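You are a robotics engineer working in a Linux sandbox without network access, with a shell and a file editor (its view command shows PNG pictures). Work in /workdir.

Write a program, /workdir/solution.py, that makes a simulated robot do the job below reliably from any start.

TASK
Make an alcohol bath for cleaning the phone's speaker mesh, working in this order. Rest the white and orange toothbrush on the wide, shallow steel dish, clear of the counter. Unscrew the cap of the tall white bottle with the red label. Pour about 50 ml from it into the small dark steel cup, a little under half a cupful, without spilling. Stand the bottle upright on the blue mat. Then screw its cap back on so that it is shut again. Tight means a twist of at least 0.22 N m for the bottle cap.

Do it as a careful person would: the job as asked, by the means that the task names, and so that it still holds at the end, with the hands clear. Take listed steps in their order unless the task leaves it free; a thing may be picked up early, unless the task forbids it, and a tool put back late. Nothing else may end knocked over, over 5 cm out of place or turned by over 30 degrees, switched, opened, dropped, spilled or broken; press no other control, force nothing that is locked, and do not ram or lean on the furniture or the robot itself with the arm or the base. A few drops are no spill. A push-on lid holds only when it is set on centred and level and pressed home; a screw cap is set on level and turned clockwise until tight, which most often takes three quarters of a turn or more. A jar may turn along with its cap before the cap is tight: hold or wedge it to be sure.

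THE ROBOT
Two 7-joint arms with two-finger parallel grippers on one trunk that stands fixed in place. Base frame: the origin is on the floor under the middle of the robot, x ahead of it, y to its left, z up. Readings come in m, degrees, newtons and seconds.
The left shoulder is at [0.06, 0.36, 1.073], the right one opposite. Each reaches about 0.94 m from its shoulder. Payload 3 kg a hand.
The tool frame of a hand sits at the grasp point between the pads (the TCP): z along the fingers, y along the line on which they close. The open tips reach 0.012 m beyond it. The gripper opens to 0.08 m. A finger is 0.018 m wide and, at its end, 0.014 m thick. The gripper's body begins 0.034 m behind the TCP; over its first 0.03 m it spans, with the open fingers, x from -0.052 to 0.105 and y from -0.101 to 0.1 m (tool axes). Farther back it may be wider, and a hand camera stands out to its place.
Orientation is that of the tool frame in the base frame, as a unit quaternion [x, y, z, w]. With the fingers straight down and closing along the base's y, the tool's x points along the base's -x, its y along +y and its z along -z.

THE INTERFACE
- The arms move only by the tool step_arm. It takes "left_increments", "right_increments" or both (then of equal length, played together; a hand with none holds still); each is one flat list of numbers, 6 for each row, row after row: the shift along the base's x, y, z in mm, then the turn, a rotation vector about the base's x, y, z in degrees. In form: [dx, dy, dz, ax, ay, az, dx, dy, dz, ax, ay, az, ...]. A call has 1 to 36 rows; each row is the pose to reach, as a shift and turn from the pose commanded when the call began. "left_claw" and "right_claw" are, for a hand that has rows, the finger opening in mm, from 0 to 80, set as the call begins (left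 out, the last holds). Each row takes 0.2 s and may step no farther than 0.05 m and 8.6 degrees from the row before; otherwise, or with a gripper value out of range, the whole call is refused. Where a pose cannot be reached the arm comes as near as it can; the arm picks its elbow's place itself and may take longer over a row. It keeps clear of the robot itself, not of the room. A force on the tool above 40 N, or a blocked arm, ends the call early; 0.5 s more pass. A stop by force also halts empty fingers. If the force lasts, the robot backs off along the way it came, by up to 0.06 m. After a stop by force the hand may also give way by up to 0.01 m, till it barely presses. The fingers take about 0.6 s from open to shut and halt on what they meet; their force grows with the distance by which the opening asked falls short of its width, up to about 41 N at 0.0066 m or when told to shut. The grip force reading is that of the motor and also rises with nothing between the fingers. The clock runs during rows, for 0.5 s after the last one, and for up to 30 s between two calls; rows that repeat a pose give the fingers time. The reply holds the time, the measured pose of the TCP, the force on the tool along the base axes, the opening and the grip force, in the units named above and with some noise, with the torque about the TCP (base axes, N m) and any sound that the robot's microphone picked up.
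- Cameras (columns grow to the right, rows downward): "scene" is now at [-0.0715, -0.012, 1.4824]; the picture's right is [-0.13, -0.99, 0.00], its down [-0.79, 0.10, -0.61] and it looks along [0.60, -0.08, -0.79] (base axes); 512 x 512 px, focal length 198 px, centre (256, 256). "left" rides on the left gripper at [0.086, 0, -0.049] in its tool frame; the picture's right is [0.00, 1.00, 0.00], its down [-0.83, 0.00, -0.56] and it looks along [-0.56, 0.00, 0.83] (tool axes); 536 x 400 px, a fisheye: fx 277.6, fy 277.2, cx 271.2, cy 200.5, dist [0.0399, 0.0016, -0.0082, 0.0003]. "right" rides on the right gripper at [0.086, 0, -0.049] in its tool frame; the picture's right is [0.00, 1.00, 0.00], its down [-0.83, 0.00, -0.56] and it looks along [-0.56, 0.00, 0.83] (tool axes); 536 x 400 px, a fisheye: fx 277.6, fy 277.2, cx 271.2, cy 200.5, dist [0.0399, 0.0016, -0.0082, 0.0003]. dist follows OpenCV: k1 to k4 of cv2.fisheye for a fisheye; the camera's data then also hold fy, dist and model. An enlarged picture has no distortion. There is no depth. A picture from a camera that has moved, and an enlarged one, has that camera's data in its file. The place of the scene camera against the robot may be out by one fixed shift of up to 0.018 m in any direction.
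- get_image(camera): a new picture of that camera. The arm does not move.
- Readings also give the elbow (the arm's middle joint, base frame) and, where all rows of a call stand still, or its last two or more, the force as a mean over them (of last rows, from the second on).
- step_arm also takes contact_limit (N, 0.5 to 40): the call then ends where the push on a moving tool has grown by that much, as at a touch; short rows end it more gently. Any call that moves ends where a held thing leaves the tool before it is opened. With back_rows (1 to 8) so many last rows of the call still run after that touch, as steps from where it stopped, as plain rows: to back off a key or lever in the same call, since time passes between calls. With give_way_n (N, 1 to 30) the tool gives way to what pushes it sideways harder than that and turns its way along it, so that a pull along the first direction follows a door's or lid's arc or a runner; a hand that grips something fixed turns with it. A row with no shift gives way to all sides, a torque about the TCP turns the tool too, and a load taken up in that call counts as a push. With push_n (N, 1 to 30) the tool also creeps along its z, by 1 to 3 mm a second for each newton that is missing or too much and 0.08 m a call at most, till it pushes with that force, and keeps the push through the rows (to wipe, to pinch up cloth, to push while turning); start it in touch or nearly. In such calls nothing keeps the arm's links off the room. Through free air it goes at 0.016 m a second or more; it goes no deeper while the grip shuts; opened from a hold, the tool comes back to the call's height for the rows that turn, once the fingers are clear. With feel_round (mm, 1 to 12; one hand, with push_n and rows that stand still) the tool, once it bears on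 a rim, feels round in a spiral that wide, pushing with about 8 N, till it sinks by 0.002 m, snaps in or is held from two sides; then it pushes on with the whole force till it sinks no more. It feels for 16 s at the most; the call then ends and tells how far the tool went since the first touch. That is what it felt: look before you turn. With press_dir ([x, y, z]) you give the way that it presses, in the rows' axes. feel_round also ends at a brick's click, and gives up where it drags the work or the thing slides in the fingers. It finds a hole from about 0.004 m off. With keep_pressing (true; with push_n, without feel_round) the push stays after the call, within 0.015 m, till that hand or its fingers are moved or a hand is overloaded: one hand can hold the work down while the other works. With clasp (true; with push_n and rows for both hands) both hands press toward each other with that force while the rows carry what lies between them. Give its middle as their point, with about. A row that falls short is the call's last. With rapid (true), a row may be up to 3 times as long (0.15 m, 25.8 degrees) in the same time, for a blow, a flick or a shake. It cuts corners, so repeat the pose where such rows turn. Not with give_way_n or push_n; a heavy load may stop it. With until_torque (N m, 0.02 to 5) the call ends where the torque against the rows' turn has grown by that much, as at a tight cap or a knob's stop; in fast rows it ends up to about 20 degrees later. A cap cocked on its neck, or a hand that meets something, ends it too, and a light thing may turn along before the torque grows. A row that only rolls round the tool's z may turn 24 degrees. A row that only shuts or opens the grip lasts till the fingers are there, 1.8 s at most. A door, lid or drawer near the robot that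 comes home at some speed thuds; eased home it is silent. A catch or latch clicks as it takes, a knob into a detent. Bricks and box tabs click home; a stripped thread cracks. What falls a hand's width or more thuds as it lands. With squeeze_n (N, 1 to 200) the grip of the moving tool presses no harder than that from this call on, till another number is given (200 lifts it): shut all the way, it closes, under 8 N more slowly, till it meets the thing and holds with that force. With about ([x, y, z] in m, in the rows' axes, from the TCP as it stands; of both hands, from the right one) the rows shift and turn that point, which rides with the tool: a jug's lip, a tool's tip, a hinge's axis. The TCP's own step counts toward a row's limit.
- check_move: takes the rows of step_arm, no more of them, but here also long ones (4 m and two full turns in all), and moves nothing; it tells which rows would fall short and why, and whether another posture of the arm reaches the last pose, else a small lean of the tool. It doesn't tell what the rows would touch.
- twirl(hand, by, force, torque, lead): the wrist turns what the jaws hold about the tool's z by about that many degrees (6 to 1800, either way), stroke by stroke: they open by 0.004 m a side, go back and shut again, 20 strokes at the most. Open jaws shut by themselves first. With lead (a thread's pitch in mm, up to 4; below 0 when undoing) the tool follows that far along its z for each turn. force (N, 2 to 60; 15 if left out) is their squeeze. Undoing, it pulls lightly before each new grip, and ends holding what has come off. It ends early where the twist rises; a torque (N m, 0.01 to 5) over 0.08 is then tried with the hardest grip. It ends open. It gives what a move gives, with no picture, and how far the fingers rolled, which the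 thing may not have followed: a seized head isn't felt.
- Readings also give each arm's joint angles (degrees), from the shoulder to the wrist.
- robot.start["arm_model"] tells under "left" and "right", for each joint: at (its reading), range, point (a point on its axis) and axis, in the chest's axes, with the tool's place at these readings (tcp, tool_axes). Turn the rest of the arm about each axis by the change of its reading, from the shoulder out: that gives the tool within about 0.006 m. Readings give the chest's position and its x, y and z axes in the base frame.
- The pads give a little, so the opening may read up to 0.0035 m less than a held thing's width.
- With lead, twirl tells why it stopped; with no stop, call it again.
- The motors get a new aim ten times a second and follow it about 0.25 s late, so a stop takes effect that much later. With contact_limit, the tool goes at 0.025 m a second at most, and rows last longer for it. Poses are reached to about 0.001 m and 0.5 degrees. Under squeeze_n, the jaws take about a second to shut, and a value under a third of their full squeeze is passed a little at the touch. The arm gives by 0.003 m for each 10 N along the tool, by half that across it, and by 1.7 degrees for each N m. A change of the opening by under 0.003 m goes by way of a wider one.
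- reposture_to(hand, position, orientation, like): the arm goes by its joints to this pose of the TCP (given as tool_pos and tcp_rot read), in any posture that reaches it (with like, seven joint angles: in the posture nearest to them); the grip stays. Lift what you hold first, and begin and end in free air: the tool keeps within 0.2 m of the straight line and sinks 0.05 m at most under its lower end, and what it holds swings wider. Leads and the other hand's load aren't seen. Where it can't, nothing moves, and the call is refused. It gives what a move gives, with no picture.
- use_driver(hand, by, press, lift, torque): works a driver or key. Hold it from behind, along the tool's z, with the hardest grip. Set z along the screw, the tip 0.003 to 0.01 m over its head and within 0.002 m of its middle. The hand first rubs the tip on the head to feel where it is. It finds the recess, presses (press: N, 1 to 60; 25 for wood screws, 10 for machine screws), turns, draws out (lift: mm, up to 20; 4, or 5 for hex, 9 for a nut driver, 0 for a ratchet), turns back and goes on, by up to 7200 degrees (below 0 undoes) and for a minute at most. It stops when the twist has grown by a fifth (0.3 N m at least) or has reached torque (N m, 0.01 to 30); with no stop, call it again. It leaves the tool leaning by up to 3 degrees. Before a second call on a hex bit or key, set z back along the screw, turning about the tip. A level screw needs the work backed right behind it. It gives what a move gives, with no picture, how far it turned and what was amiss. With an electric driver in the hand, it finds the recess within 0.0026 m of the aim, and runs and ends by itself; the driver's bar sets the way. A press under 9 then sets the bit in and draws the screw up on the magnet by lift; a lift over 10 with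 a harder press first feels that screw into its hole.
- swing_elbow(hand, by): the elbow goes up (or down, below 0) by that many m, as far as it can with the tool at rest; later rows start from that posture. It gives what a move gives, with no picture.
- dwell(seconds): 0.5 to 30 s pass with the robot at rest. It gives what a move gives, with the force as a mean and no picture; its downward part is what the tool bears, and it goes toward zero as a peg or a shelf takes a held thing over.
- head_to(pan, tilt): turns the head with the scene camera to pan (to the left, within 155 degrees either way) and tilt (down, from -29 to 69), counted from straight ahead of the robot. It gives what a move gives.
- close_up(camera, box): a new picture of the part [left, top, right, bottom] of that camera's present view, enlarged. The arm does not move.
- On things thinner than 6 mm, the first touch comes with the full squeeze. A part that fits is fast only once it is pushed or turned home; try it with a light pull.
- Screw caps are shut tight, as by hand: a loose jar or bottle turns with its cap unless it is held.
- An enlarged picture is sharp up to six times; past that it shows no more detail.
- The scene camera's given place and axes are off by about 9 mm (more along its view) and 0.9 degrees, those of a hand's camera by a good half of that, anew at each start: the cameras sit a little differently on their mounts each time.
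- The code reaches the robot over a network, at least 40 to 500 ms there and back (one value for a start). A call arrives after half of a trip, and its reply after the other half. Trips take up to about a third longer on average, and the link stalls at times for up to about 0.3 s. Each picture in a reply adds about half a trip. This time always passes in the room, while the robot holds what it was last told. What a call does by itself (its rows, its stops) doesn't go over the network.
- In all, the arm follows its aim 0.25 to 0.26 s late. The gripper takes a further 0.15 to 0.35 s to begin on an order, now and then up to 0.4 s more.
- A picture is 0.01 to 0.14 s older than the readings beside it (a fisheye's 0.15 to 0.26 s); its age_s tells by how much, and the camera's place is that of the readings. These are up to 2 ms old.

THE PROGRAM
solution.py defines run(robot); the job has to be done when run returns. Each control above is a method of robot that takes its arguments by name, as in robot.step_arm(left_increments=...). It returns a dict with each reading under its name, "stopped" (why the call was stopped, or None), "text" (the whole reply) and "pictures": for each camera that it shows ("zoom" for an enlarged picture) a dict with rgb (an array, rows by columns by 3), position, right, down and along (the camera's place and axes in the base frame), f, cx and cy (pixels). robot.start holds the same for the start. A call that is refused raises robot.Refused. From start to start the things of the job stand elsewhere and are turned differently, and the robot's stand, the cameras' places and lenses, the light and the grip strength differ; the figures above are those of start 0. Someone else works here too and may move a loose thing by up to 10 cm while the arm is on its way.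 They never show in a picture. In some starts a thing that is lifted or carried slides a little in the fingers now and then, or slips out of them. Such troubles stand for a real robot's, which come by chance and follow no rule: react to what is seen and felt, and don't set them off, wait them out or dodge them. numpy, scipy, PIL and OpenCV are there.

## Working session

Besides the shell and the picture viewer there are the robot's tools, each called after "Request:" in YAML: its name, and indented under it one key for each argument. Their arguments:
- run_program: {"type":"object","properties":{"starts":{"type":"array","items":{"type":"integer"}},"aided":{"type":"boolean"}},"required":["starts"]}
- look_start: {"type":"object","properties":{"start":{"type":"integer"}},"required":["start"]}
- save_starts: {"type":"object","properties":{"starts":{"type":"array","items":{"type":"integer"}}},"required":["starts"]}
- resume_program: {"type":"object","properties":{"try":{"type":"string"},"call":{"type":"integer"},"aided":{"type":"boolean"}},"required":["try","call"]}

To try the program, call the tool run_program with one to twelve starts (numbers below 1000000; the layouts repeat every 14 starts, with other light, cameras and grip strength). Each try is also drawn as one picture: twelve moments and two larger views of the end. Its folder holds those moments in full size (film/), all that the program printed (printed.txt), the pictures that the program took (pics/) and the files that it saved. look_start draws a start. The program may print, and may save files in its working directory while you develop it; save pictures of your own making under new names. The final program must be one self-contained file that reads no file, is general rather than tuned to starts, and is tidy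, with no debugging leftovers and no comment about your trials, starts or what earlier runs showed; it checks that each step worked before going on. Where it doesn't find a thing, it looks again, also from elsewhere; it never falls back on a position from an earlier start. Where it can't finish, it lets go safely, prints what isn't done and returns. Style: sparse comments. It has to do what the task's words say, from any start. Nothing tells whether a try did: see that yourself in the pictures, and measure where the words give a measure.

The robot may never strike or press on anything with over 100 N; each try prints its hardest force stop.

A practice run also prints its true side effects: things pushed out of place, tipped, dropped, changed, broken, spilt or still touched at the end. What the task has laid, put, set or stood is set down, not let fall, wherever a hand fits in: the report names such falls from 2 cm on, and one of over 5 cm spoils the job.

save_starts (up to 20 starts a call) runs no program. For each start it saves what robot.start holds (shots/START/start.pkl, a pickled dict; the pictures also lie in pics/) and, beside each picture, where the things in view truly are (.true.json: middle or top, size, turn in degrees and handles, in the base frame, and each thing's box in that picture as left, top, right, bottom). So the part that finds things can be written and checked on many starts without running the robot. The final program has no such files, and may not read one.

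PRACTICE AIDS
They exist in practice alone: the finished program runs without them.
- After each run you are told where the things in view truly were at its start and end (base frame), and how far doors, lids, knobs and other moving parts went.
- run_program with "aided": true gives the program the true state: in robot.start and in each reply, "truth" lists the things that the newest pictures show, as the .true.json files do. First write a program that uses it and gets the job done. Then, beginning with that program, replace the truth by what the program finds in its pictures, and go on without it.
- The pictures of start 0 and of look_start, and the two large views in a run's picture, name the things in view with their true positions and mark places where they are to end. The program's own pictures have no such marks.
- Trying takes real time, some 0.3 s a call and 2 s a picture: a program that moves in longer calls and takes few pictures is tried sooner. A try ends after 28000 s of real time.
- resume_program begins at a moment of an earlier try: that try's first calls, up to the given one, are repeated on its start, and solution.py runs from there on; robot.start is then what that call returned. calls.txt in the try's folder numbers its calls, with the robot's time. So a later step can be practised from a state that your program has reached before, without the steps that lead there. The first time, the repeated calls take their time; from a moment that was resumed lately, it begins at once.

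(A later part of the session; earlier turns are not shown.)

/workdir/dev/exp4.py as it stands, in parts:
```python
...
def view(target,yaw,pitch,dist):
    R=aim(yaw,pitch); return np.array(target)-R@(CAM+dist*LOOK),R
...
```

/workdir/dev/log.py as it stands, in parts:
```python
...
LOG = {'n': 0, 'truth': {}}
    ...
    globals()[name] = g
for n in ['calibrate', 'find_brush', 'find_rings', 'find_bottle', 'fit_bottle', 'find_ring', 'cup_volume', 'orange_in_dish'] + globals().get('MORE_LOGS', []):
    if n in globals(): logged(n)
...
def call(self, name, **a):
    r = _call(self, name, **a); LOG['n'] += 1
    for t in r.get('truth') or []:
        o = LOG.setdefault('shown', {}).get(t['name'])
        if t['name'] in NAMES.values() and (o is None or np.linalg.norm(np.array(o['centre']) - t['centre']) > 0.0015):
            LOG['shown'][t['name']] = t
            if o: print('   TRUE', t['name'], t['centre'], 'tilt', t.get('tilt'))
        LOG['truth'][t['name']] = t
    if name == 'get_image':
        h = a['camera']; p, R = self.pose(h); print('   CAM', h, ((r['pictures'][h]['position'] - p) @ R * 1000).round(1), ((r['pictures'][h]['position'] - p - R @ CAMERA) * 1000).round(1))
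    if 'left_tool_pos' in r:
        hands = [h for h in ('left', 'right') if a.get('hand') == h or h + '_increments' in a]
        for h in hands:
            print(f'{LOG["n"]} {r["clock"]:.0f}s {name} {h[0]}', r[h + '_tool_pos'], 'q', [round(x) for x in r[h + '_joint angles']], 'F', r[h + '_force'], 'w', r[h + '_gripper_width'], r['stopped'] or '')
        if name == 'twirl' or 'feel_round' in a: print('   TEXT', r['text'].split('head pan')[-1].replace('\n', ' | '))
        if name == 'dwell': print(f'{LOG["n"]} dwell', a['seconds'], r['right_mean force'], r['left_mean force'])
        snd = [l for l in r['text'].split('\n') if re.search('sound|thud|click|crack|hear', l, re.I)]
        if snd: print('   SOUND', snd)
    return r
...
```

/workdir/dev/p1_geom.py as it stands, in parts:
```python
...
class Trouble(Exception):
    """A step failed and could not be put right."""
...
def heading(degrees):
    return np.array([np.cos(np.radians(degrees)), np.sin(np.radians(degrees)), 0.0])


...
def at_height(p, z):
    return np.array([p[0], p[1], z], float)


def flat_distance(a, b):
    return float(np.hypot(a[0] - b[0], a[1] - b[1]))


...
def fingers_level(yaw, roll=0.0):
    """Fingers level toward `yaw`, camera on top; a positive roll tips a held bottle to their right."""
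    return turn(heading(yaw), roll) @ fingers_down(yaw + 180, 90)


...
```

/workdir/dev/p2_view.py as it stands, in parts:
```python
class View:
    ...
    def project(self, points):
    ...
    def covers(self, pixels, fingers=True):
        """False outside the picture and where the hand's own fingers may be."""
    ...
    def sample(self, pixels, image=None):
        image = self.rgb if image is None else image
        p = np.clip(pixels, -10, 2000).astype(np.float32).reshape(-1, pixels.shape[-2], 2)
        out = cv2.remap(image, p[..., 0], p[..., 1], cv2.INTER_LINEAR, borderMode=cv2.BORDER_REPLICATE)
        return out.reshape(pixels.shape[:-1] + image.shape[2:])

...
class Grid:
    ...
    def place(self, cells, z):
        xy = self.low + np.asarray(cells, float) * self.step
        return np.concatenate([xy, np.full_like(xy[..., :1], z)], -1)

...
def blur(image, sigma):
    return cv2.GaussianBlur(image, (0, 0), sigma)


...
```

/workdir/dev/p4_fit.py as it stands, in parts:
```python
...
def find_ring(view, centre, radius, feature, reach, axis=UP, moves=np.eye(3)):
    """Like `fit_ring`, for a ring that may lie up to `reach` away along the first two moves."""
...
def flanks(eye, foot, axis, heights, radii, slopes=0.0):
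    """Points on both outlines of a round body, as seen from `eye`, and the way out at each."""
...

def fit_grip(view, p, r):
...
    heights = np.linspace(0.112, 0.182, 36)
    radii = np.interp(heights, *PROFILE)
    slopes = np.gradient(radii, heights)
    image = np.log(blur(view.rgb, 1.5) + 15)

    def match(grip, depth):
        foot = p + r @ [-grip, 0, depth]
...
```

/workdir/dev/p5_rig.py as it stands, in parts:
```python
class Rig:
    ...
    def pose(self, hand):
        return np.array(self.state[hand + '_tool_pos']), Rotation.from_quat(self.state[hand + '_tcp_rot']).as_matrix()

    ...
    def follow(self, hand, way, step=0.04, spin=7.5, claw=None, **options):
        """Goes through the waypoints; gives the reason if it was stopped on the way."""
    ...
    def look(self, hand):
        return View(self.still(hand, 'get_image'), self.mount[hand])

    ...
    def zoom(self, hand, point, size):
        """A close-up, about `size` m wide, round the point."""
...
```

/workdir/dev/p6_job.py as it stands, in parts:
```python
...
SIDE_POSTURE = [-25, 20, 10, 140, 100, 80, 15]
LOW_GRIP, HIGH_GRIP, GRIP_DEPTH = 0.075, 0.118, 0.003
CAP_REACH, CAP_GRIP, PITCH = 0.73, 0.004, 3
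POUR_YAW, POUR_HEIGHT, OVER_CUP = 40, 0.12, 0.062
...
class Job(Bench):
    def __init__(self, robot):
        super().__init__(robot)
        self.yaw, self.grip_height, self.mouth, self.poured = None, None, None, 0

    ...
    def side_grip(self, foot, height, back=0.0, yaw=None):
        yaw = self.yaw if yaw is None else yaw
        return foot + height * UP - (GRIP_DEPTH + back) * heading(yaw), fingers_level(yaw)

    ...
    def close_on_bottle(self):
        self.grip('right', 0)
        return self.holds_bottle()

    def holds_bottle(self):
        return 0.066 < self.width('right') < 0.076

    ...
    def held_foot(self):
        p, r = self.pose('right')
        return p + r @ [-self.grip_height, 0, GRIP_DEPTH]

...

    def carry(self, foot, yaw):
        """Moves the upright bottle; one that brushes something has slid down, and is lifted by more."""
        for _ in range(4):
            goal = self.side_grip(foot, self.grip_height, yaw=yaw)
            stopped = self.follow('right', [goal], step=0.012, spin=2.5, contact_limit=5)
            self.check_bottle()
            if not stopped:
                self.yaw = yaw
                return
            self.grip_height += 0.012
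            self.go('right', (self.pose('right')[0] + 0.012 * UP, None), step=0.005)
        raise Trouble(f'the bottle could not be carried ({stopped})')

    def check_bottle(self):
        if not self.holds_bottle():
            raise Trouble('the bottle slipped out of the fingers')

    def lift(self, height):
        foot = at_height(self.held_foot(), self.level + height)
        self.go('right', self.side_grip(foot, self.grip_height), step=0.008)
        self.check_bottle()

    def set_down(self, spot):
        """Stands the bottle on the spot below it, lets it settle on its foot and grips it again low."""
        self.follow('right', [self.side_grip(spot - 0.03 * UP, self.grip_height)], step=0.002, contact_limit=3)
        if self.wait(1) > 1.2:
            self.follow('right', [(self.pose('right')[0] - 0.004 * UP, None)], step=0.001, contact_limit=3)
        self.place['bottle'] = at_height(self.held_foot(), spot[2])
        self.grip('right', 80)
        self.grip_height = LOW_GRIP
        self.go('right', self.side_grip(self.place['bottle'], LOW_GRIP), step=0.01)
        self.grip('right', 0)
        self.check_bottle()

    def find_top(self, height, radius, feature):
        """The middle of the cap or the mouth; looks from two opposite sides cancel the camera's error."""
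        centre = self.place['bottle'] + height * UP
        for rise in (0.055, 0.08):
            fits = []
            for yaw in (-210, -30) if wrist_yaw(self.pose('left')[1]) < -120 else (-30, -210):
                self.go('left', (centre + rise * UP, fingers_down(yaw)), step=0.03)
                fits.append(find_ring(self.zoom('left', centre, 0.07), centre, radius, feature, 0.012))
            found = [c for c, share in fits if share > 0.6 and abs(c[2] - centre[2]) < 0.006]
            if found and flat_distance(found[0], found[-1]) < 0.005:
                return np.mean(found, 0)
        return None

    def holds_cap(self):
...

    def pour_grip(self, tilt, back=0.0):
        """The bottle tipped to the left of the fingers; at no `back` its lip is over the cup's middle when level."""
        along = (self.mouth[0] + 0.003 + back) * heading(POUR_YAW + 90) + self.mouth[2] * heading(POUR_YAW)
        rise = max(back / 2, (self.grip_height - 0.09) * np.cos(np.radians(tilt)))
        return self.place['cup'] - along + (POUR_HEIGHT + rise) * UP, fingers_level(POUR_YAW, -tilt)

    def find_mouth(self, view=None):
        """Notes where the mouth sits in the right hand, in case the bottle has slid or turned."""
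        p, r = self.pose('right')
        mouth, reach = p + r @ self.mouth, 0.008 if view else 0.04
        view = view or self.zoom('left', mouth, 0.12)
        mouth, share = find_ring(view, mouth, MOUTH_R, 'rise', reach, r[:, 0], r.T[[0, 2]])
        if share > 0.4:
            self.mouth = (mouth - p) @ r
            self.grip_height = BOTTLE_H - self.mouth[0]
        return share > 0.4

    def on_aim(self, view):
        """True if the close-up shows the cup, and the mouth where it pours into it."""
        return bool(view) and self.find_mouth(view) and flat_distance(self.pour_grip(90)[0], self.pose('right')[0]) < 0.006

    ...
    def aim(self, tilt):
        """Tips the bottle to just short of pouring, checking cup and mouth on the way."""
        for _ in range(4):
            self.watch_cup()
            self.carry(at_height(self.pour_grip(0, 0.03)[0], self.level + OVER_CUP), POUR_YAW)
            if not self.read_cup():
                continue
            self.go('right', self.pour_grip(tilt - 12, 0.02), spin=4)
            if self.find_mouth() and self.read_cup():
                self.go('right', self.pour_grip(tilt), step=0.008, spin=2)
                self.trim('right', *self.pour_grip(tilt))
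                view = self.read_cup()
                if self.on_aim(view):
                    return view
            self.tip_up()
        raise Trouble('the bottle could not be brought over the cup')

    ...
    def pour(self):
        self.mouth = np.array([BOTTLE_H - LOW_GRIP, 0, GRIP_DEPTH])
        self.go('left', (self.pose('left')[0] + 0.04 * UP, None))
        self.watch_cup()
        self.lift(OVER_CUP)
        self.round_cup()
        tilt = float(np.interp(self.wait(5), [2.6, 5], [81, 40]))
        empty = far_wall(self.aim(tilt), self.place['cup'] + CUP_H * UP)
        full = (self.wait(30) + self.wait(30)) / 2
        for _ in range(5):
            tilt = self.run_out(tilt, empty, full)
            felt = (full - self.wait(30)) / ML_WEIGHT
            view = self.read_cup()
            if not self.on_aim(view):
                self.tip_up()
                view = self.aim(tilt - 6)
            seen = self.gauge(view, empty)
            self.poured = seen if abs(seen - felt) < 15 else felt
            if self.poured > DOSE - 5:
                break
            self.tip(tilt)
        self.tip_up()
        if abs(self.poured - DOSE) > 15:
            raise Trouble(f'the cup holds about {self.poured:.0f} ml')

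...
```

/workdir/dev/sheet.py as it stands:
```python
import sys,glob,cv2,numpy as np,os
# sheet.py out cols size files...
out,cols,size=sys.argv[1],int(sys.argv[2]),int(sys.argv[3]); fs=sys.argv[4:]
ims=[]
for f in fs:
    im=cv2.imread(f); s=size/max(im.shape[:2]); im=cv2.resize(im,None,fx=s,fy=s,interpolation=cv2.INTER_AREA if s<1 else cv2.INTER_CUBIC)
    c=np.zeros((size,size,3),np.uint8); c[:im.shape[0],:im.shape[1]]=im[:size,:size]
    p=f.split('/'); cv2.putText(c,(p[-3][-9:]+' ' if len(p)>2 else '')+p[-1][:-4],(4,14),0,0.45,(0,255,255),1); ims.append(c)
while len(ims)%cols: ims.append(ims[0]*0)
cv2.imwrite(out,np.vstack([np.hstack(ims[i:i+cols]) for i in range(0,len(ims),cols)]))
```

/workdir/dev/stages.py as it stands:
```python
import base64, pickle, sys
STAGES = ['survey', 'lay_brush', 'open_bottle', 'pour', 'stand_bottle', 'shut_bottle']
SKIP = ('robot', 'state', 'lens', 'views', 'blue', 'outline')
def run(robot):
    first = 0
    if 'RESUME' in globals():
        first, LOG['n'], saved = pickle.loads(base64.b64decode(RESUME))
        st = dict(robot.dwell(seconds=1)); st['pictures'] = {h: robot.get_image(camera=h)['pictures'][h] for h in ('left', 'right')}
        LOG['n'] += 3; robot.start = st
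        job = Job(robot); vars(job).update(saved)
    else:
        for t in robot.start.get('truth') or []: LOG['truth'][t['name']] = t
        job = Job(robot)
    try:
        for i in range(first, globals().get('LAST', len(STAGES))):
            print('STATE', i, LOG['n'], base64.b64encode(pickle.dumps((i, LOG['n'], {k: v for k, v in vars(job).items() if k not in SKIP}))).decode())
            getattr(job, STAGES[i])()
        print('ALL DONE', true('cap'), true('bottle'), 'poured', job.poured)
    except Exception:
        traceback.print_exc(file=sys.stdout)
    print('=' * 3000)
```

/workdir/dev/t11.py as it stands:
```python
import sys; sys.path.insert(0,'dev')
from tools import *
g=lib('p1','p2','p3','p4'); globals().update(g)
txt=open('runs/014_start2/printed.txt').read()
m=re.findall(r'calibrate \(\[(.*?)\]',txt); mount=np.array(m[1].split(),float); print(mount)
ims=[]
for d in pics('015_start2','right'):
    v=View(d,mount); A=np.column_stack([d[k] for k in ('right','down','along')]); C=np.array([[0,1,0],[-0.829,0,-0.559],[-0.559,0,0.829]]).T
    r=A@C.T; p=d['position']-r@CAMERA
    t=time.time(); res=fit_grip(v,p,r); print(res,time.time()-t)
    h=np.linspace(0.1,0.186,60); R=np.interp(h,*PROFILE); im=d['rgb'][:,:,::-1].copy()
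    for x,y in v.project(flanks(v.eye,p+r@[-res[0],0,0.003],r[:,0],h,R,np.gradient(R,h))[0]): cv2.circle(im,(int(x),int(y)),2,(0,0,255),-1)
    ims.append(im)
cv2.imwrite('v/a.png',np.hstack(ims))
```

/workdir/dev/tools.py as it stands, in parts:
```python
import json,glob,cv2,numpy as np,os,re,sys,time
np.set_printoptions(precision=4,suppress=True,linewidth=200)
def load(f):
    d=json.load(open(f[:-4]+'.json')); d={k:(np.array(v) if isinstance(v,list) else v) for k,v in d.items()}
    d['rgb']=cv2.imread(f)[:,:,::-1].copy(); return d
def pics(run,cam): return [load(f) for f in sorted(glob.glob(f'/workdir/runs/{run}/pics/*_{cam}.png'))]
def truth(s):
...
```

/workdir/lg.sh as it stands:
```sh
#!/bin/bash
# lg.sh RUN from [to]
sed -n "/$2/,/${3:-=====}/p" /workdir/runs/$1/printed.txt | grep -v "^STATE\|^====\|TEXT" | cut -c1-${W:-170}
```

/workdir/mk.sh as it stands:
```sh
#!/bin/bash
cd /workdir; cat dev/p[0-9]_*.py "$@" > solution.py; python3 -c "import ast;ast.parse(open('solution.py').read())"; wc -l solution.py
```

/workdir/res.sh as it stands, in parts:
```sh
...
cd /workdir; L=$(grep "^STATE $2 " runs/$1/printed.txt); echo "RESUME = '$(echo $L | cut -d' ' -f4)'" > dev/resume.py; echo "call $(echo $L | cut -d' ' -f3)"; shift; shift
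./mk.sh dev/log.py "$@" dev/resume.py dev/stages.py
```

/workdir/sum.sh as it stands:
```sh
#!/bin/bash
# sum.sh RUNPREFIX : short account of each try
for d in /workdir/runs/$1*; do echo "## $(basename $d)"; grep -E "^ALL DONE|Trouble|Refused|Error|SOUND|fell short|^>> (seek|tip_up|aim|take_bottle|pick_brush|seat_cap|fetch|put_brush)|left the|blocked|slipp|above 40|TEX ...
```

View /workdir/v/a.png

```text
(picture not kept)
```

```bash
cd /workdir && python3 - <<'EOF'
s=open('dev/p4_fit.py').read()
i=s.index('def fit_grip(')
s=s[:i]+'''def fit_grip(view, p, r):
    """How far above its foot the hand holds the bottle, from the outline of its shoulder, and the match (0 to 1)."""
    heights = np.linspace(0.112, 0.182, 36)
    radii = np.interp(heights, *PROFILE)
    slopes = np.gradient(radii, heights)
    image = np.log(blur(view.rgb, 1.5) + 15)

    def match(grip, depth):
        foot = p + r @ [-grip, 0, depth]
        pixels = [view.project(flanks(view.eye, foot, r[:, 0], heights, radii + d, slopes)[0])
                  for d in (-0.0036, -0.0012, 0.0012)]
        seen = view.covers(pixels[2], fingers=False)
        deep, inner, outer = (view.sample(x, image) for x in pixels)
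        edge = np.linalg.norm(inner - outer, axis=-1) - 2 * np.linalg.norm(inner - deep, axis=-1)
        return float(np.sum(np.clip(edge / 0.3, -0.5, 1) * seen) / max(seen.sum(), 30))
    score, grip = max((match(grip, depth), grip)
                      for grip in np.arange(0.065, 0.14, 0.001) for depth in np.arange(0, 0.009, 0.001))
    return float(grip), score


'''
open('dev/p4_fit.py','w').write(s)
EOF
python3 dev/t11.py
```

```text
[-0.0077 -0.0015  0.0041 -0.0074 -0.0082 -0.0021]
(0.07300000000000001, 0.926591693230395) 0.24071264266967773
(0.09900000000000003, 0.8676987784249443) 0.24055933952331543
(0.10000000000000003, 0.8497320992606027) 0.2411339282989502
```

```bash
cd /workdir
python3 - <<'EOF'
s=open('dev/p4_fit.py').read()
s=s.replace("np.arange(0.065, 0.14, 0.001) for depth","np.arange(0.065, 0.155, 0.001) for depth")
open('dev/p4_fit.py','w').write(s)
s=open('dev/p6_job.py').read()
s=s.replace("LOW_GRIP, HIGH_GRIP, GRIP_DEPTH = 0.075, 0.118, 0.003","LOW_GRIP, HIGH_GRIP, GRIP_DEPTH = 0.075, 0.115, 0.003")
i=s.index('    def carry(self'); j=s.index('    def set_down(')
s=s[:i]+'''    def check_bottle(self):
        """Notes how far the bottle has slid down in the fingers."""
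        if not self.holds_bottle():
            raise Trouble('the bottle slipped out of the fingers')
        grip, score = fit_grip(self.look('right'), *self.pose('right'))
        if score > 0.45 and grip > self.grip_height + 0.003:
            self.grip_height = grip

    def carry(self, foot, yaw):
        """Moves the upright bottle in stages, and lifts it by as much as it slides."""
        self.yaw, bumps = yaw, 0
        for _ in range(12):
            start, grip = self.held_foot(), self.grip_height
            part = min(0.2 / max(flat_distance(start, foot), 1e-6), 1)
            stage = at_height(start + part * (foot - start), max(foot[2], start[2] + part * (foot[2] - start[2])))
            way = [self.side_grip(stage, grip)]
            if stage[2] > start[2] + 0.005:
                way.insert(0, (self.pose('right')[0] + (stage[2] - start[2]) * UP, None))
            stopped = self.follow('right', way, step=0.012, spin=2.5, contact_limit=6)
            self.check_bottle()
            if stopped:
                bumps += 1
                foot = foot + 0.01 * UP
            elif part == 1 and self.grip_height < grip + 0.008:
                return
            if bumps > 3:
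                break
        raise Trouble(f'the bottle could not be carried ({stopped})')

    def lift(self, height):
        self.go('right', self.side_grip(self.place['bottle'] + height * UP, self.grip_height), step=0.008)
        self.check_bottle()

'''+s[j:]
s=s.replace('''        self.grip('right', 0)
        self.check_bottle()
''','''        if not self.close_on_bottle():
            raise Trouble('the bottle was lost as it was set down')
''')
i=s.index('    def pour_grip('); j=s.index('    def on_aim(')
s=s[:i]+'''    def pour_grip(self, tilt, back=0.0):
        """The bottle tipped to the left of the fingers; at no `back` its lip is over the cup's middle when level."""
        reach = BOTTLE_H - self.grip_height + 0.003 + back
        along = reach * heading(POUR_YAW + 90) + self.grip_depth * heading(POUR_YAW)
        rise = max(back / 2, (self.grip_height - 0.06) * np.cos(np.radians(tilt)))
        return self.place['cup'] - along + (POUR_HEIGHT + rise) * UP, fingers_level(POUR_YAW, -tilt)

    def find_mouth(self, view=None):
        """Notes where the mouth sits in the right hand, in case the bottle has slid or turned."""
        p, r = self.pose('right')
        mouth, reach = p + r @ [BOTTLE_H - self.grip_height, 0, self.grip_depth], 0.008 if view else 0.03
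        view = view or self.zoom('left', mouth, 0.11)
        mouth, share = find_ring(view, mouth, MOUTH_R, 'rise', reach, r[:, 0], r.T[[0, 2]])
        if share > 0.4:
            length, _, self.grip_depth = (mouth - p) @ r
            self.grip_height = BOTTLE_H - length
        return share > 0.4

'''+s[j:]
s=s.replace("        self.mouth = np.array([BOTTLE_H - LOW_GRIP, 0, GRIP_DEPTH])\n","")
s=s.replace("self.yaw, self.grip_height, self.mouth, self.poured = None, None, None, 0","self.yaw, self.grip_height, self.grip_depth, self.poured = None, None, GRIP_DEPTH, 0")
s=s.replace('''            self.go('right', self.pour_grip(tilt - 12, 0.02), spin=4)
''','''            self.go('right', self.pour_grip(tilt - 12, 0.02), spin=4)
            self.check_bottle()
''')
open('dev/p6_job.py','w').write(s)
s=open('dev/log.py').read()
s=s.replace("'orange_in_dish']","'orange_in_dish', 'fit_grip']")
s=s.replace("print('   CAM', h,","0 and print('   CAM', h,")
s+='''
_check = Job.check_bottle
def check(self):
    _check(self); t = LOG['truth'].get('alcohol bottle'); p, r = self.pose('right')
    if t: print(f'   GRIP {self.grip_height:.3f} true {0.093 + (p - t["centre"]) @ r[:, 0]:.3f}')
Job.check_bottle = check
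'''
open('dev/log.py','w').write(s)
s=open('sum.sh').read()
s=s.replace("s/ (\\[.*//'","/ALL DONE/!s/ (\\[.*//; s/ALL DONE.*poured/DONE/; s/TEXT//; s/fingers rolled: //; s/| strokes.*stopped://; s/it has come off its thread and is still held/off/; s/the twist at the wrist rose to the torque asked for/tight/; s/stopped in row 2 (left hand): it sank and bears again, or is held from two sides/sank/; s/  */ /g'")
s=s.replace("; echo; done","; echo; grep GRIP $d/printed.txt | awk '{printf \"%d/%d \", $2*1000, $4*1000}'; echo; done")
open('sum.sh','w').write(s)
EOF
./mk.sh dev/log.py dev/stages.py; ./sum.sh 014
```

```text
1282 solution.py
## 014_start1
pick_brush;put_brush;take_bottle; -441.0 off;aim (81.0000);tip_up;seat_cap; sank; 262.0 tight;DONE 49.565481422663936;

## 014_start2
pick_brush;put_brush;take_bottle;seek (right,cup); -441.0 off;aim (81.0000);tip_up;tip_up;tip_up;tip_up; raise Trouble('the bottle could not be brought over the cup');<run_path>.Trouble: the bottle could not be brought over the cup;

## 014_start3
pick_brush;put_brush;take_bottle;seek (right,cup); -271.0 off;aim (81.0000);tip_up;seat_cap; 262.0 tight;DONE 53.96764353947047;

## 014_start5
pick_brush;put_brush;take_bottle; -431.0 off;aim (81.0000);tip_up;seat_cap; 222.0 tight;DONE 50.819675086483436;
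```

Request:
run_program:
  starts: [2,4,6,7,8]
  aided: true

```text
start 2: the program ran to its end; ended at 544 s after 228 calls; force stops 0; side effects: none; picture: runs/016_start2/film.png
truly, at the start (base frame, m): toothbrush middle [0.506, 0.033, 0.809], turned -113.0 degrees; steel parts dish middle [0.8, 0.11, 0.821], turned -90.0 degrees; alcohol bottle middle [0.519, -0.372, 0.893], turned 136.0 degrees; steel rinse cup middle [0.679, -0.454, 0.826], turned -33.0 degrees; silicone repair mat middle [0.578, 0.137, 0.802], turned -90.0 degrees; bottle cap middle [0.519, -0.372, 0.98], turned 136.0 degrees; pink screwdriver middle [0.698, 0.068, 0.806], turned 83.0 degrees; sim tray middle [0.671, 0.136, 0.803], turned -100.0 degrees; pink swivel cap middle [0.705, 0.123, 0.808], turned to -0.0 degrees (shut 0.0, open 360.0); tape roll middle [0.758, 0.004, 0.816], turned -31.0 degrees; glue tube middle [0.708, -0.049, 0.809], turned -165.0 degrees; microfibre cloth middle [0.638, -0.124, 0.805]; phone back cover middle [0.68, 0.223, 0.808], turned 94.0 degrees; old battery middle [0.69, -0.132, 0.802], turned -124.0 degrees; pry pick middle [0.571, 0.243, 0.802], turned -80.0 degrees; camera module middle [0.675, -0.149, 0.806], turned -115.0 degrees
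truly, at the end (base frame, m): toothbrush middle [0.833, 0.095, 0.837], turned 164.0 degrees; steel parts dish middle [0.8, 0.11, 0.821], turned -90.0 degrees; alcohol bottle middle [0.581, 0.137, 0.895], turned 165.0 degrees; steel rinse cup middle [0.679, -0.454, 0.826], turned -33.0 degrees; silicone repair mat middle [0.578, 0.137, 0.802], turned -90.0 degrees; bottle cap middle [0.581, 0.137, 0.982], turned 145.0 degrees; sim tray middle [0.671, 0.136, 0.803], turned -100.0 degrees; sim card middle [0.671, 0.137, 0.803], turned -101.0 degrees; pink screwdriver middle [0.698, 0.068, 0.806], turned 83.0 degrees; pink swivel cap middle [0.705, 0.123, 0.808], turned to -0.0 degrees (shut 0.0, open 360.0); pry pick middle [0.571, 0.243, 0.802], turned -80.0 degrees; glue tube middle [0.708, -0.049, 0.809], turned -165.0 degrees; tape roll middle [0.758, 0.004, 0.816], turned -31.0 degrees; phone back cover middle [0.68, 0.223, 0.808], turned 94.0 degrees; microfibre cloth middle [0.638, -0.124, 0.805]; opened phone middle [0.519, 0.39, 0.81], turned -80.0 degrees
truly, parts that move: pink swivel cap turns from 0 (shut) to 360 (open) degrees: -0 at the start, -0 to -0 on the way, -0 at the end; third left small parts cabinet drawer slides from 0 (shut) to 125 (open) mm: 0 at the start, 0 to 0 on the way, 0 at the end; second left small parts cabinet drawer slides from 0 (shut) to 125 (open) mm: 0 at the start, 0 to 0 on the way, 0 at the end
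================================================================================================================================================================================================================================================================================================================================================================================================================================================================================================================================================================================================================================================================================================================================================================================================================================================================================================================================================================================================================================================================================================================================================================================================================================================================================================================================================================================================================================================================================================================================================================================================================================================================================================================================================================================================================================================================================================================================================================================================================================================================================================================================================================================================================================================================================================================================================================================================================================================================================================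===================================================================================================

start 4: the program ran to its end; ended at 176 s after 81 calls; force stops 0; side effects: alcohol bottle is still touched; alcohol bottle/cap is still touched; picture: runs/016_start4/film.png
truly, at the start (base frame, m): toothbrush middle [0.506, 0.033, 0.809], turned -113.0 degrees; steel parts dish middle [0.8, 0.11, 0.821], turned -90.0 degrees; alcohol bottle middle [0.535, -0.125, 0.893], turned 84.0 degrees; steel rinse cup middle [0.517, -0.384, 0.826], turned -152.0 degrees; silicone repair mat middle [0.578, 0.137, 0.802], turned -90.0 degrees; bottle cap middle [0.535, -0.125, 0.98], turned 84.0 degrees; sim tray middle [0.671, 0.136, 0.803], turned -100.0 degrees; pink swivel cap middle [0.705, 0.123, 0.808], turned to -0.0 degrees (shut 0.0, open 360.0); phone back cover middle [0.68, 0.223, 0.808], turned 94.0 degrees; pink screwdriver middle [0.698, 0.068, 0.806], turned 83.0 degrees; pry pick middle [0.571, 0.243, 0.802], turned -80.0 degrees; tape roll middle [0.758, 0.004, 0.816], turned -31.0 degrees; black wrapper middle [0.637, -0.199, 0.8]; red lead middle [0.676, -0.298, 0.805]; glue tube middle [0.708, -0.049, 0.809], turned -165.0 degrees; microfibre cloth middle [0.637, -0.125, 0.805]
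truly, at the end (base frame, m): toothbrush middle [0.831, 0.097, 0.836], turned 163.0 degrees; steel parts dish middle [0.8, 0.11, 0.821], turned -90.0 degrees; alcohol bottle middle [0.551, -0.073, 0.893], turned 78.0 degrees; steel rinse cup middle [0.517, -0.384, 0.826], turned -152.0 degrees; silicone repair mat middle [0.578, 0.137, 0.802], turned -90.0 degrees; bottle cap middle [0.493, -0.199, 1.156], turned -155.0 degrees; microfibre cloth middle [0.637, -0.125, 0.805]; camera module middle [0.675, -0.149, 0.806], turned -115.0 degrees; black wrapper middle [0.637, -0.199, 0.8]; old battery middle [0.69, -0.132, 0.802], turned -124.0 degrees; glue tube middle [0.708, -0.049, 0.809], turned -165.0 degrees; plastic scrap middle [0.725, -0.178, 0.8], turned -125.0 degrees; plastic scrap middle [0.735, -0.158, 0.8], turned -120.0 degrees; pink screwdriver middle [0.698, 0.068, 0.806], turned 83.0 degrees; tape roll middle [0.758, 0.004, 0.816], turned -31.0 degrees; lead connector middle [0.704, -0.264, 0.802], turned -100.0 degrees
truly, parts that move: pink swivel cap turns from 0 (shut) to 360 (open) degrees: -0 at the start, -0 to -0 on the way, -0 at the end
=========================================================================================================================================================================================================================================================================================================================================================================================================================================================================================================================================================================================================================================================================================================================================================================================================================================================================================================================================================================================================================================================================================================================================================================================================================================================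==========================================================================================================================================================================================================================================================================================================================================================================================================================================================================================================================================================================================================================================================================================================================================================================================================================================================================================================================================================================================================================================================================================================================================================================================================================================================================================================================================

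start 6: the program ran to its end; ended at 545 s after 236 calls; force stops 0; side effects: none; picture: runs/016_start6/film.png
truly, at the start (base frame, m): toothbrush middle [0.506, -0.017, 0.809], turned -113.0 degrees; steel parts dish middle [0.8, 0.06, 0.821], turned -90.0 degrees; alcohol bottle middle [0.553, -0.226, 0.893], turned 9.0 degrees; steel rinse cup middle [0.56, -0.355, 0.826], turned -60.0 degrees; silicone repair mat middle [0.578, 0.087, 0.802], turned -90.0 degrees; bottle cap middle [0.553, -0.226, 0.98], turned 9.0 degrees; pink swivel cap middle [0.705, 0.073, 0.808], turned to -0.0 degrees (shut 0.0, open 360.0); phone back cover middle [0.68, 0.173, 0.808], turned 94.0 degrees; sim card middle [0.671, 0.087, 0.803], turned -101.0 degrees; sim tray middle [0.671, 0.086, 0.803], turned -100.0 degrees; pink screwdriver middle [0.698, 0.018, 0.806], turned 83.0 degrees; pry pick middle [0.571, 0.193, 0.802], turned -80.0 degrees; red lead middle [0.676, -0.348, 0.805]; tape roll middle [0.758, -0.046, 0.816], turned -31.0 degrees; black wrapper middle [0.637, -0.249, 0.8]; battery pack middle [0.726, -0.376, 0.815], turned -37.0 degrees
truly, at the end (base frame, m): toothbrush middle [0.826, 0.046, 0.836], turned 161.0 degrees; steel parts dish middle [0.8, 0.06, 0.821], turned -90.0 degrees; alcohol bottle middle [0.575, 0.088, 0.895], turned 44.0 degrees; steel rinse cup middle [0.56, -0.355, 0.826], turned -60.0 degrees; silicone repair mat middle [0.578, 0.087, 0.802], turned -90.0 degrees; bottle cap middle [0.575, 0.088, 0.982], turned -3.0 degrees; sim tray middle [0.671, 0.086, 0.803], turned -100.0 degrees; sim card middle [0.671, 0.087, 0.803], turned -101.0 degrees; pink screwdriver middle [0.698, 0.018, 0.806], turned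 83.0 degrees; pink swivel cap middle [0.705, 0.073, 0.808], turned to 0.0 degrees (shut 0.0, open 360.0); pry pick middle [0.571, 0.193, 0.802], turned -80.0 degrees; glue tube middle [0.708, -0.099, 0.809], turned -165.0 degrees; tape roll middle [0.758, -0.046, 0.816], turned -31.0 degrees; phone back cover middle [0.68, 0.173, 0.808], turned 94.0 degrees; opened phone middle [0.519, 0.34, 0.809], turned -80.0 degrees; microfibre cloth middle [0.637, -0.174, 0.805]
truly, parts that move: pink swivel cap turns from 0 (shut) to 360 (open) degrees: -0 at the start, -0 to -0 on the way, 0 at the end; green swivel cap turns from 0 (shut) to 360 (open) degrees: 0 at the start, 0 to 0 on the way, 0 at the end
====================================================================================================================================================================================================================================================================================================================================================================================================================================================================================================================================================================================================================================================================================================================================================================================================================================================================================================================================================================================================================================================================================================================================================================================================================================================================================================================================================================================================================================================================================================================================================================================================================================================================================================================================================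===============================================================================================================================================================================================================================================================================================================================================================================================================================================================================================================================================================================================================================================================================================================================================================================================================================================

start 7: the program ran to its end; ended at 618 s after 229 calls; force stops 0; side effects: none; picture: runs/016_start7/film.png
truly, at the start (base frame, m): toothbrush middle [0.506, -0.017, 0.809], turned -113.0 degrees; steel parts dish middle [0.8, 0.06, 0.821], turned -90.0 degrees; alcohol bottle middle [0.501, -0.328, 0.893], turned 71.0 degrees; steel rinse cup middle [0.594, -0.492, 0.826], turned -153.0 degrees; silicone repair mat middle [0.578, 0.087, 0.802], turned -90.0 degrees; bottle cap middle [0.501, -0.328, 0.98], turned 71.0 degrees; main board middle [0.55, -0.58, 0.801], turned -78.0 degrees; red lead middle [0.676, -0.348, 0.805]; battery pack middle [0.726, -0.376, 0.815], turned -37.0 degrees; black wrapper middle [0.637, -0.249, 0.8]; short lead middle [0.732, -0.333, 0.803]; pliers middle [0.55, -0.708, 0.808], turned -10.0 degrees; sim tray middle [0.671, 0.086, 0.803], turned -100.0 degrees; pink screwdriver middle [0.698, 0.018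, 0.806], turned 83.0 degrees; pink swivel cap middle [0.705, 0.073, 0.808], turned to -0.0 degrees (shut 0.0, open 360.0); camera module middle [0.675, -0.199, 0.806], turned -115.0 degrees
truly, at the end (base frame, m): toothbrush middle [0.837, 0.043, 0.839], turned 160.0 degrees; steel parts dish middle [0.8, 0.06, 0.821], turned -90.0 degrees; alcohol bottle middle [0.577, 0.09, 0.895], turned 101.0 degrees; steel rinse cup middle [0.594, -0.492, 0.826], turned -153.0 degrees; silicone repair mat middle [0.578, 0.087, 0.802], turned -90.0 degrees; bottle cap middle [0.577, 0.09, 0.982], turned 78.0 degrees; sim tray middle [0.671, 0.086, 0.803], turned -100.0 degrees; sim card middle [0.671, 0.087, 0.803], turned -101.0 degrees; pink screwdriver middle [0.698, 0.018, 0.806], turned 83.0 degrees; pink swivel cap middle [0.705, 0.073, 0.808], turned to -0.0 degrees (shut 0.0, open 360.0); pry pick middle [0.571, 0.193, 0.802], turned -80.0 degrees; glue tube middle [0.708, -0.099, 0.809], turned -165.0 degrees; tape roll middle [0.758, -0.046, 0.816], turned -31.0 degrees; phone back cover middle [0.68, 0.173, 0.808], turned 94.0 degrees; microfibre cloth middle [0.638, -0.174, 0.805]; opened phone middle [0.519, 0.34, 0.81], turned -80.0 degrees
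truly, parts that move: pink swivel cap turns from 0 (shut) to 360 (open) degrees: -0 at the start, -0 to -0 on the way, -0 at the end; red swivel cap turns from 0 (shut) to 360 (open) degrees: 0.1 at the start, 0.1 to 0.1 on the way, 0.1 at the end; green swivel cap turns from 0 (shut) to 360 (open) degrees: 0 at the start, 0 to 0 on the way, 0 at the end
=========================================================================================================================================================================================================================================================================================================================================================================================================================================================================================================================================================================================================================================================================================================================================================================================================================================================================================================================================================================================================================================================================================================================================================================================================================================================================================================================================================================================================================================================================================================================================================================================================================================================================================================================================================================================================================================================================================================================================================================================================================================================================================================================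==========================================================================================================================================================================================================================================================================================================================================================================================================================================================================

start 8: the program ran to its end; ended at 632 s after 236 calls; force stops 0; side effects: none; picture: runs/016_start8/film.png
truly, at the start (base frame, m): toothbrush middle [0.506, 0.033, 0.809], turned -113.0 degrees; steel parts dish middle [0.8, 0.11, 0.821], turned -90.0 degrees; alcohol bottle middle [0.516, -0.173, 0.893], turned -114.0 degrees; steel rinse cup middle [0.494, -0.304, 0.826], turned 15.0 degrees; silicone repair mat middle [0.578, 0.137, 0.802], turned -90.0 degrees; bottle cap middle [0.516, -0.173, 0.98], turned -114.0 degrees; speaker mesh middle [0.494, -0.304, 0.805], turned 15.0 degrees; red lead middle [0.676, -0.298, 0.805]; black wrapper middle [0.637, -0.199, 0.8]; phone back cover middle [0.68, 0.223, 0.808], turned 94.0 degrees; pry pick middle [0.571, 0.243, 0.802], turned -80.0 degrees; battery pack middle [0.725, -0.326, 0.815], turned -37.0 degrees; sim tray middle [0.671, 0.136, 0.803], turned -100.0 degrees; pink swivel cap middle [0.705, 0.123, 0.808], turned to -0.0 degrees (shut 0.0, open 360.0); microfibre cloth middle [0.637, -0.125, 0.805]; camera module middle [0.675, -0.149, 0.806], turned -115.0 degrees
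truly, at the end (base frame, m): toothbrush middle [0.826, 0.1, 0.835], turned 165.0 degrees; steel parts dish middle [0.8, 0.11, 0.821], turned -90.0 degrees; alcohol bottle middle [0.577, 0.136, 0.895], turned -103.0 degrees; steel rinse cup middle [0.494, -0.304, 0.826], turned 15.0 degrees; silicone repair mat middle [0.578, 0.137, 0.802], turned -90.0 degrees; bottle cap middle [0.577, 0.136, 0.982], turned -131.0 degrees; sim tray middle [0.671, 0.136, 0.803], turned -100.0 degrees; pink screwdriver middle [0.698, 0.068, 0.806], turned 84.0 degrees; sim card middle [0.671, 0.137, 0.803], turned -101.0 degrees; pink swivel cap middle [0.705, 0.123, 0.808], turned to 0.0 degrees (shut 0.0, open 360.0); glue tube middle [0.708, -0.049, 0.809], turned -165.0 degrees; pry pick middle [0.572, 0.243, 0.802], turned -80.0 degrees; tape roll middle [0.758, 0.004, 0.816], turned -31.0 degrees; phone back cover middle [0.68, 0.223, 0.808], turned 94.0 degrees; microfibre cloth middle [0.637, -0.125, 0.805]; opened phone middle [0.519, 0.39, 0.81], turned -80.0 degrees
truly, parts that move: pink swivel cap turns from 0 (shut) to 360 (open) degrees: -0 at the start, -0 to -0 on the way, 0 at the end
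================================================================================================================================================================================================================================================================================================================================================================================================================================================================================================================================================================================================================================================================================================================================================================================================================================================================================================================================================================================================================================================================================================================================================================================================================================================================================================================================================================================================================================================================================================================================================================================================================================================================================================================================================================================================================================================================================================================================================================================================================================================================================================================================================================================================================================================================================================================================================================================================================================================================================================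===================================================================================================
```

```bash
cd /workdir && ./sum.sh 016; for s in 2 4 6 7 8; do echo "# $s"; grep "TRUE" runs/016_start$s/printed.txt | grep -v "cap\|alcohol" | sed 's/   TRUE//; s/toothbrush/t/' | cut -c1-60 | tr '\n' ';'; echo; done; W=170 ./lg.sh 016_start4 'STATE 3' | grep -v "^<< [a-z_]* None\|CAM\|TRUE" | head -22
```

```text
## 016_start2
pick_brush;put_brush;take_bottle; -441.0 off;aim (81.0000);tip_up;seat_cap; 222.0 tight;DONE 45.19822959706306;
75/78 75/77 75/76 75/75 75/76 75/76 75/75 75/75 75/75 75/76 78/76 78/76 78/76 78/75 78/76 78/76 78/76 78/75 
## 016_start4
pick_brush;put_brush;take_bottle; -271.0 off; raise Trouble(f'the {hand} arm did not arrive ({stopped})');<run_path>.Trouble: the left arm did not arrive (fell short by 71 mm and 3 degrees);
115/114 115/115 
## 016_start6
pick_brush;put_brush;take_bottle; -441.0 off;aim (81.0000);tip_up;seat_cap; , tilt: [-4.9, 51.7]; 261.0 tight;DONE 52.70631443822971;
115/114 115/114 75/75 75/75 75/75 75/75 75/75 75/75 75/75 76/76 76/76 76/75 76/75 76/75 76/76 76/76 
## 016_start7
pick_brush;put_brush;take_bottle;seek (right,bottle); -441.0 off;aim (81.0000);tip_up;seat_cap; 232.0 tight;DONE 51.44784137850527;
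75/76 75/76 75/75 75/75 75/75 75/75 75/74 75/75 75/75 75/75 75/75 75/76 75/75 75/75 75/75 75/75 75/75 75/76 
## 016_start8
pick_brush;put_brush;take_bottle; -441.0 off;aim (81.0000);tip_up;seat_cap; , tilt: [1.1, 48.1]; 262.0 tight;DONE 55.231831170957996;
115/115 115/115 75/76 75/76 75/76 75/76 75/76 75/76 75/76 70/73 73/73 73/73 73/73 73/73 73/72 77/78 
# 2
 t [0.504, 0.035, 0.809] tilt 6; t [0.504, 0.035, 0.839] tilt 6; t [0.836, 0.097, 0.875] tilt 17; t [0.836, 0.095, 0.856] tilt 17; t [0.834, 0.095, 0.838] tilt 16;
# 4
 t [0.507, 0.033, 0.839] tilt 4; t [0.83, 0.099, 0.878] tilt 17; t [0.832, 0.097, 0.854] tilt 16; t [0.831, 0.097, 0.838] tilt 17; t [0.831, 0.097, 0.836] tilt 24;
# 6
 t [0.507, -0.017, 0.839] tilt 11; t [0.833, 0.047, 0.875] tilt 20; t [0.833, 0.043, 0.853] tilt 20; t [0.833, 0.044, 0.839] tilt 20; t [0.826, 0.046, 0.836] tilt 28;
# 7
 t [0.505, -0.017, 0.841] tilt 5; t [0.837, 0.044, 0.875] tilt 17; t [0.837, 0.042, 0.857] tilt 16; t [0.837, 0.043, 0.839] tilt 15;
# 8
 t [0.505, 0.035, 0.81] tilt 10; t [0.506, 0.036, 0.84] tilt 10; t [0.827, 0.098, 0.876] tilt 18; t [0.83, 0.1, 0.856] tilt 19; t [0.83, 0.1, 0.841] tilt 18; t [0.826, 0.1, 0.835] tilt 35;
>> pour ()
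78 170s step_arm l [0.5512, -0.0733, 1.0812] q [8, 23, 40, 92, -16, 71, -159] F [0.1, 0.0, 0.7] w 0.0321 
>> watch_cup ()
79 175s step_arm l [0.4914, -0.1845, 1.1617] q [20, 13, 32, 98, 11, 47, -40] F [-0.5, -0.3, 0.0] w 0.0321 
   [80] find_rings (([ 0.5315 -0.4645  0.8522],0.4307),([ 0.491  -0.2695  0.8522],0.4150),([ 0.671  -0.2725  0.8522],0.3623),([ 0.455  -0.217   0.8522],0.2959))
  SPOT cup True [ 0.5315 -0.4645  0.8002] true ([0.517, -0.384, 0.826], 0, -152.0) ERR [ 14.5 -80.5]
81 176s step_arm l [0.4924, -0.1963, 1.1612] q [21, 15, 31, 96, 9, 47, -38] F [0.1, 0.0, -0.1] w 0.0321 
Traceback (most recent call last):
  File "solution.py", line 1278, in run
    getattr(job, STAGES[i])()
    ~~~~~~~~~~~~~~~~~~~~~~~^^
  File "solution.py", line 1251, in g
    print(f'>> {name}', short(a)); r = f(self, *a, **k); print(f'<< {name}', short(r)); return r
                                       ~^^^^^^^^^^^^^^^
  File "solution.py", line 1133, in pour
    self.watch_cup()
    ~~~~~~~~~~~~~~^^
  File "solution.py", line 1251, in g
    print(f'>> {name}', short(a)); r = f(self, *a, **k); print(f'<< {name}', short(r)); return r
                                       ~^^^^^^^^^^^^^^^
  File "solution.py", line 1038, in watch_cup
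```

```bash
cd /workdir && grep "work_spot\|step_arm r" runs/016_start4/printed.txt | tail -8 | cut -c1-150; ls runs/016_start4/film; python3 dev/sheet.py v/a.png 3 536 $(ls runs/016_start4/pics/*_left.png | tail -1) $(ls runs/016_start4/film/* | tail -2)
```

```text
>> work_spot ()
<< work_spot ([ 0.55   -0.075   0.8002],50)
54 92s step_arm r [0.5315, -0.1281, 0.9451] q [17, 11, -4, 150, 136, 76, 13] F [0.4, 0.1, -2.8] w 0.0715 
56 95s step_arm r [0.5483, -0.0779, 0.9458] q [21, 13, 0, 146, 149, 72, 10] F [-0.1, -0.6, -2.8] w 0.0715 
58 100s step_arm r [0.549, -0.0761, 0.9145] q [20, 19, 1, 144, 150, 75, 8] F [-0.2, -0.2, -0.4] w 0.0715 stopped in row 19 (right hand): the force on 
60 103s step_arm r [0.5481, -0.076, 0.9146] q [20, 19, 1, 144, 150, 75, 8] F [-0.1, 1.0, 0.0] w 0.0799 
61 105s step_arm r [0.5488, -0.0765, 0.8751] q [20, 26, 1, 142, 150, 80, 6] F [-0.3, 1.4, 0.4] w 0.0799 
62 107s step_arm r [0.5487, -0.0764, 0.8752] q [20, 26, 1, 142, 150, 80, 6] F [0.5, 0.8, 0.7] w 0.071 
00_0s.png
01_11s.png
02_18s.png
03_41s.png
04_57s.png
05_73s.png
06_80s.png
07_95s.png
08_111s.png
09_153s.png
10_167s.png
11_176s.png
```

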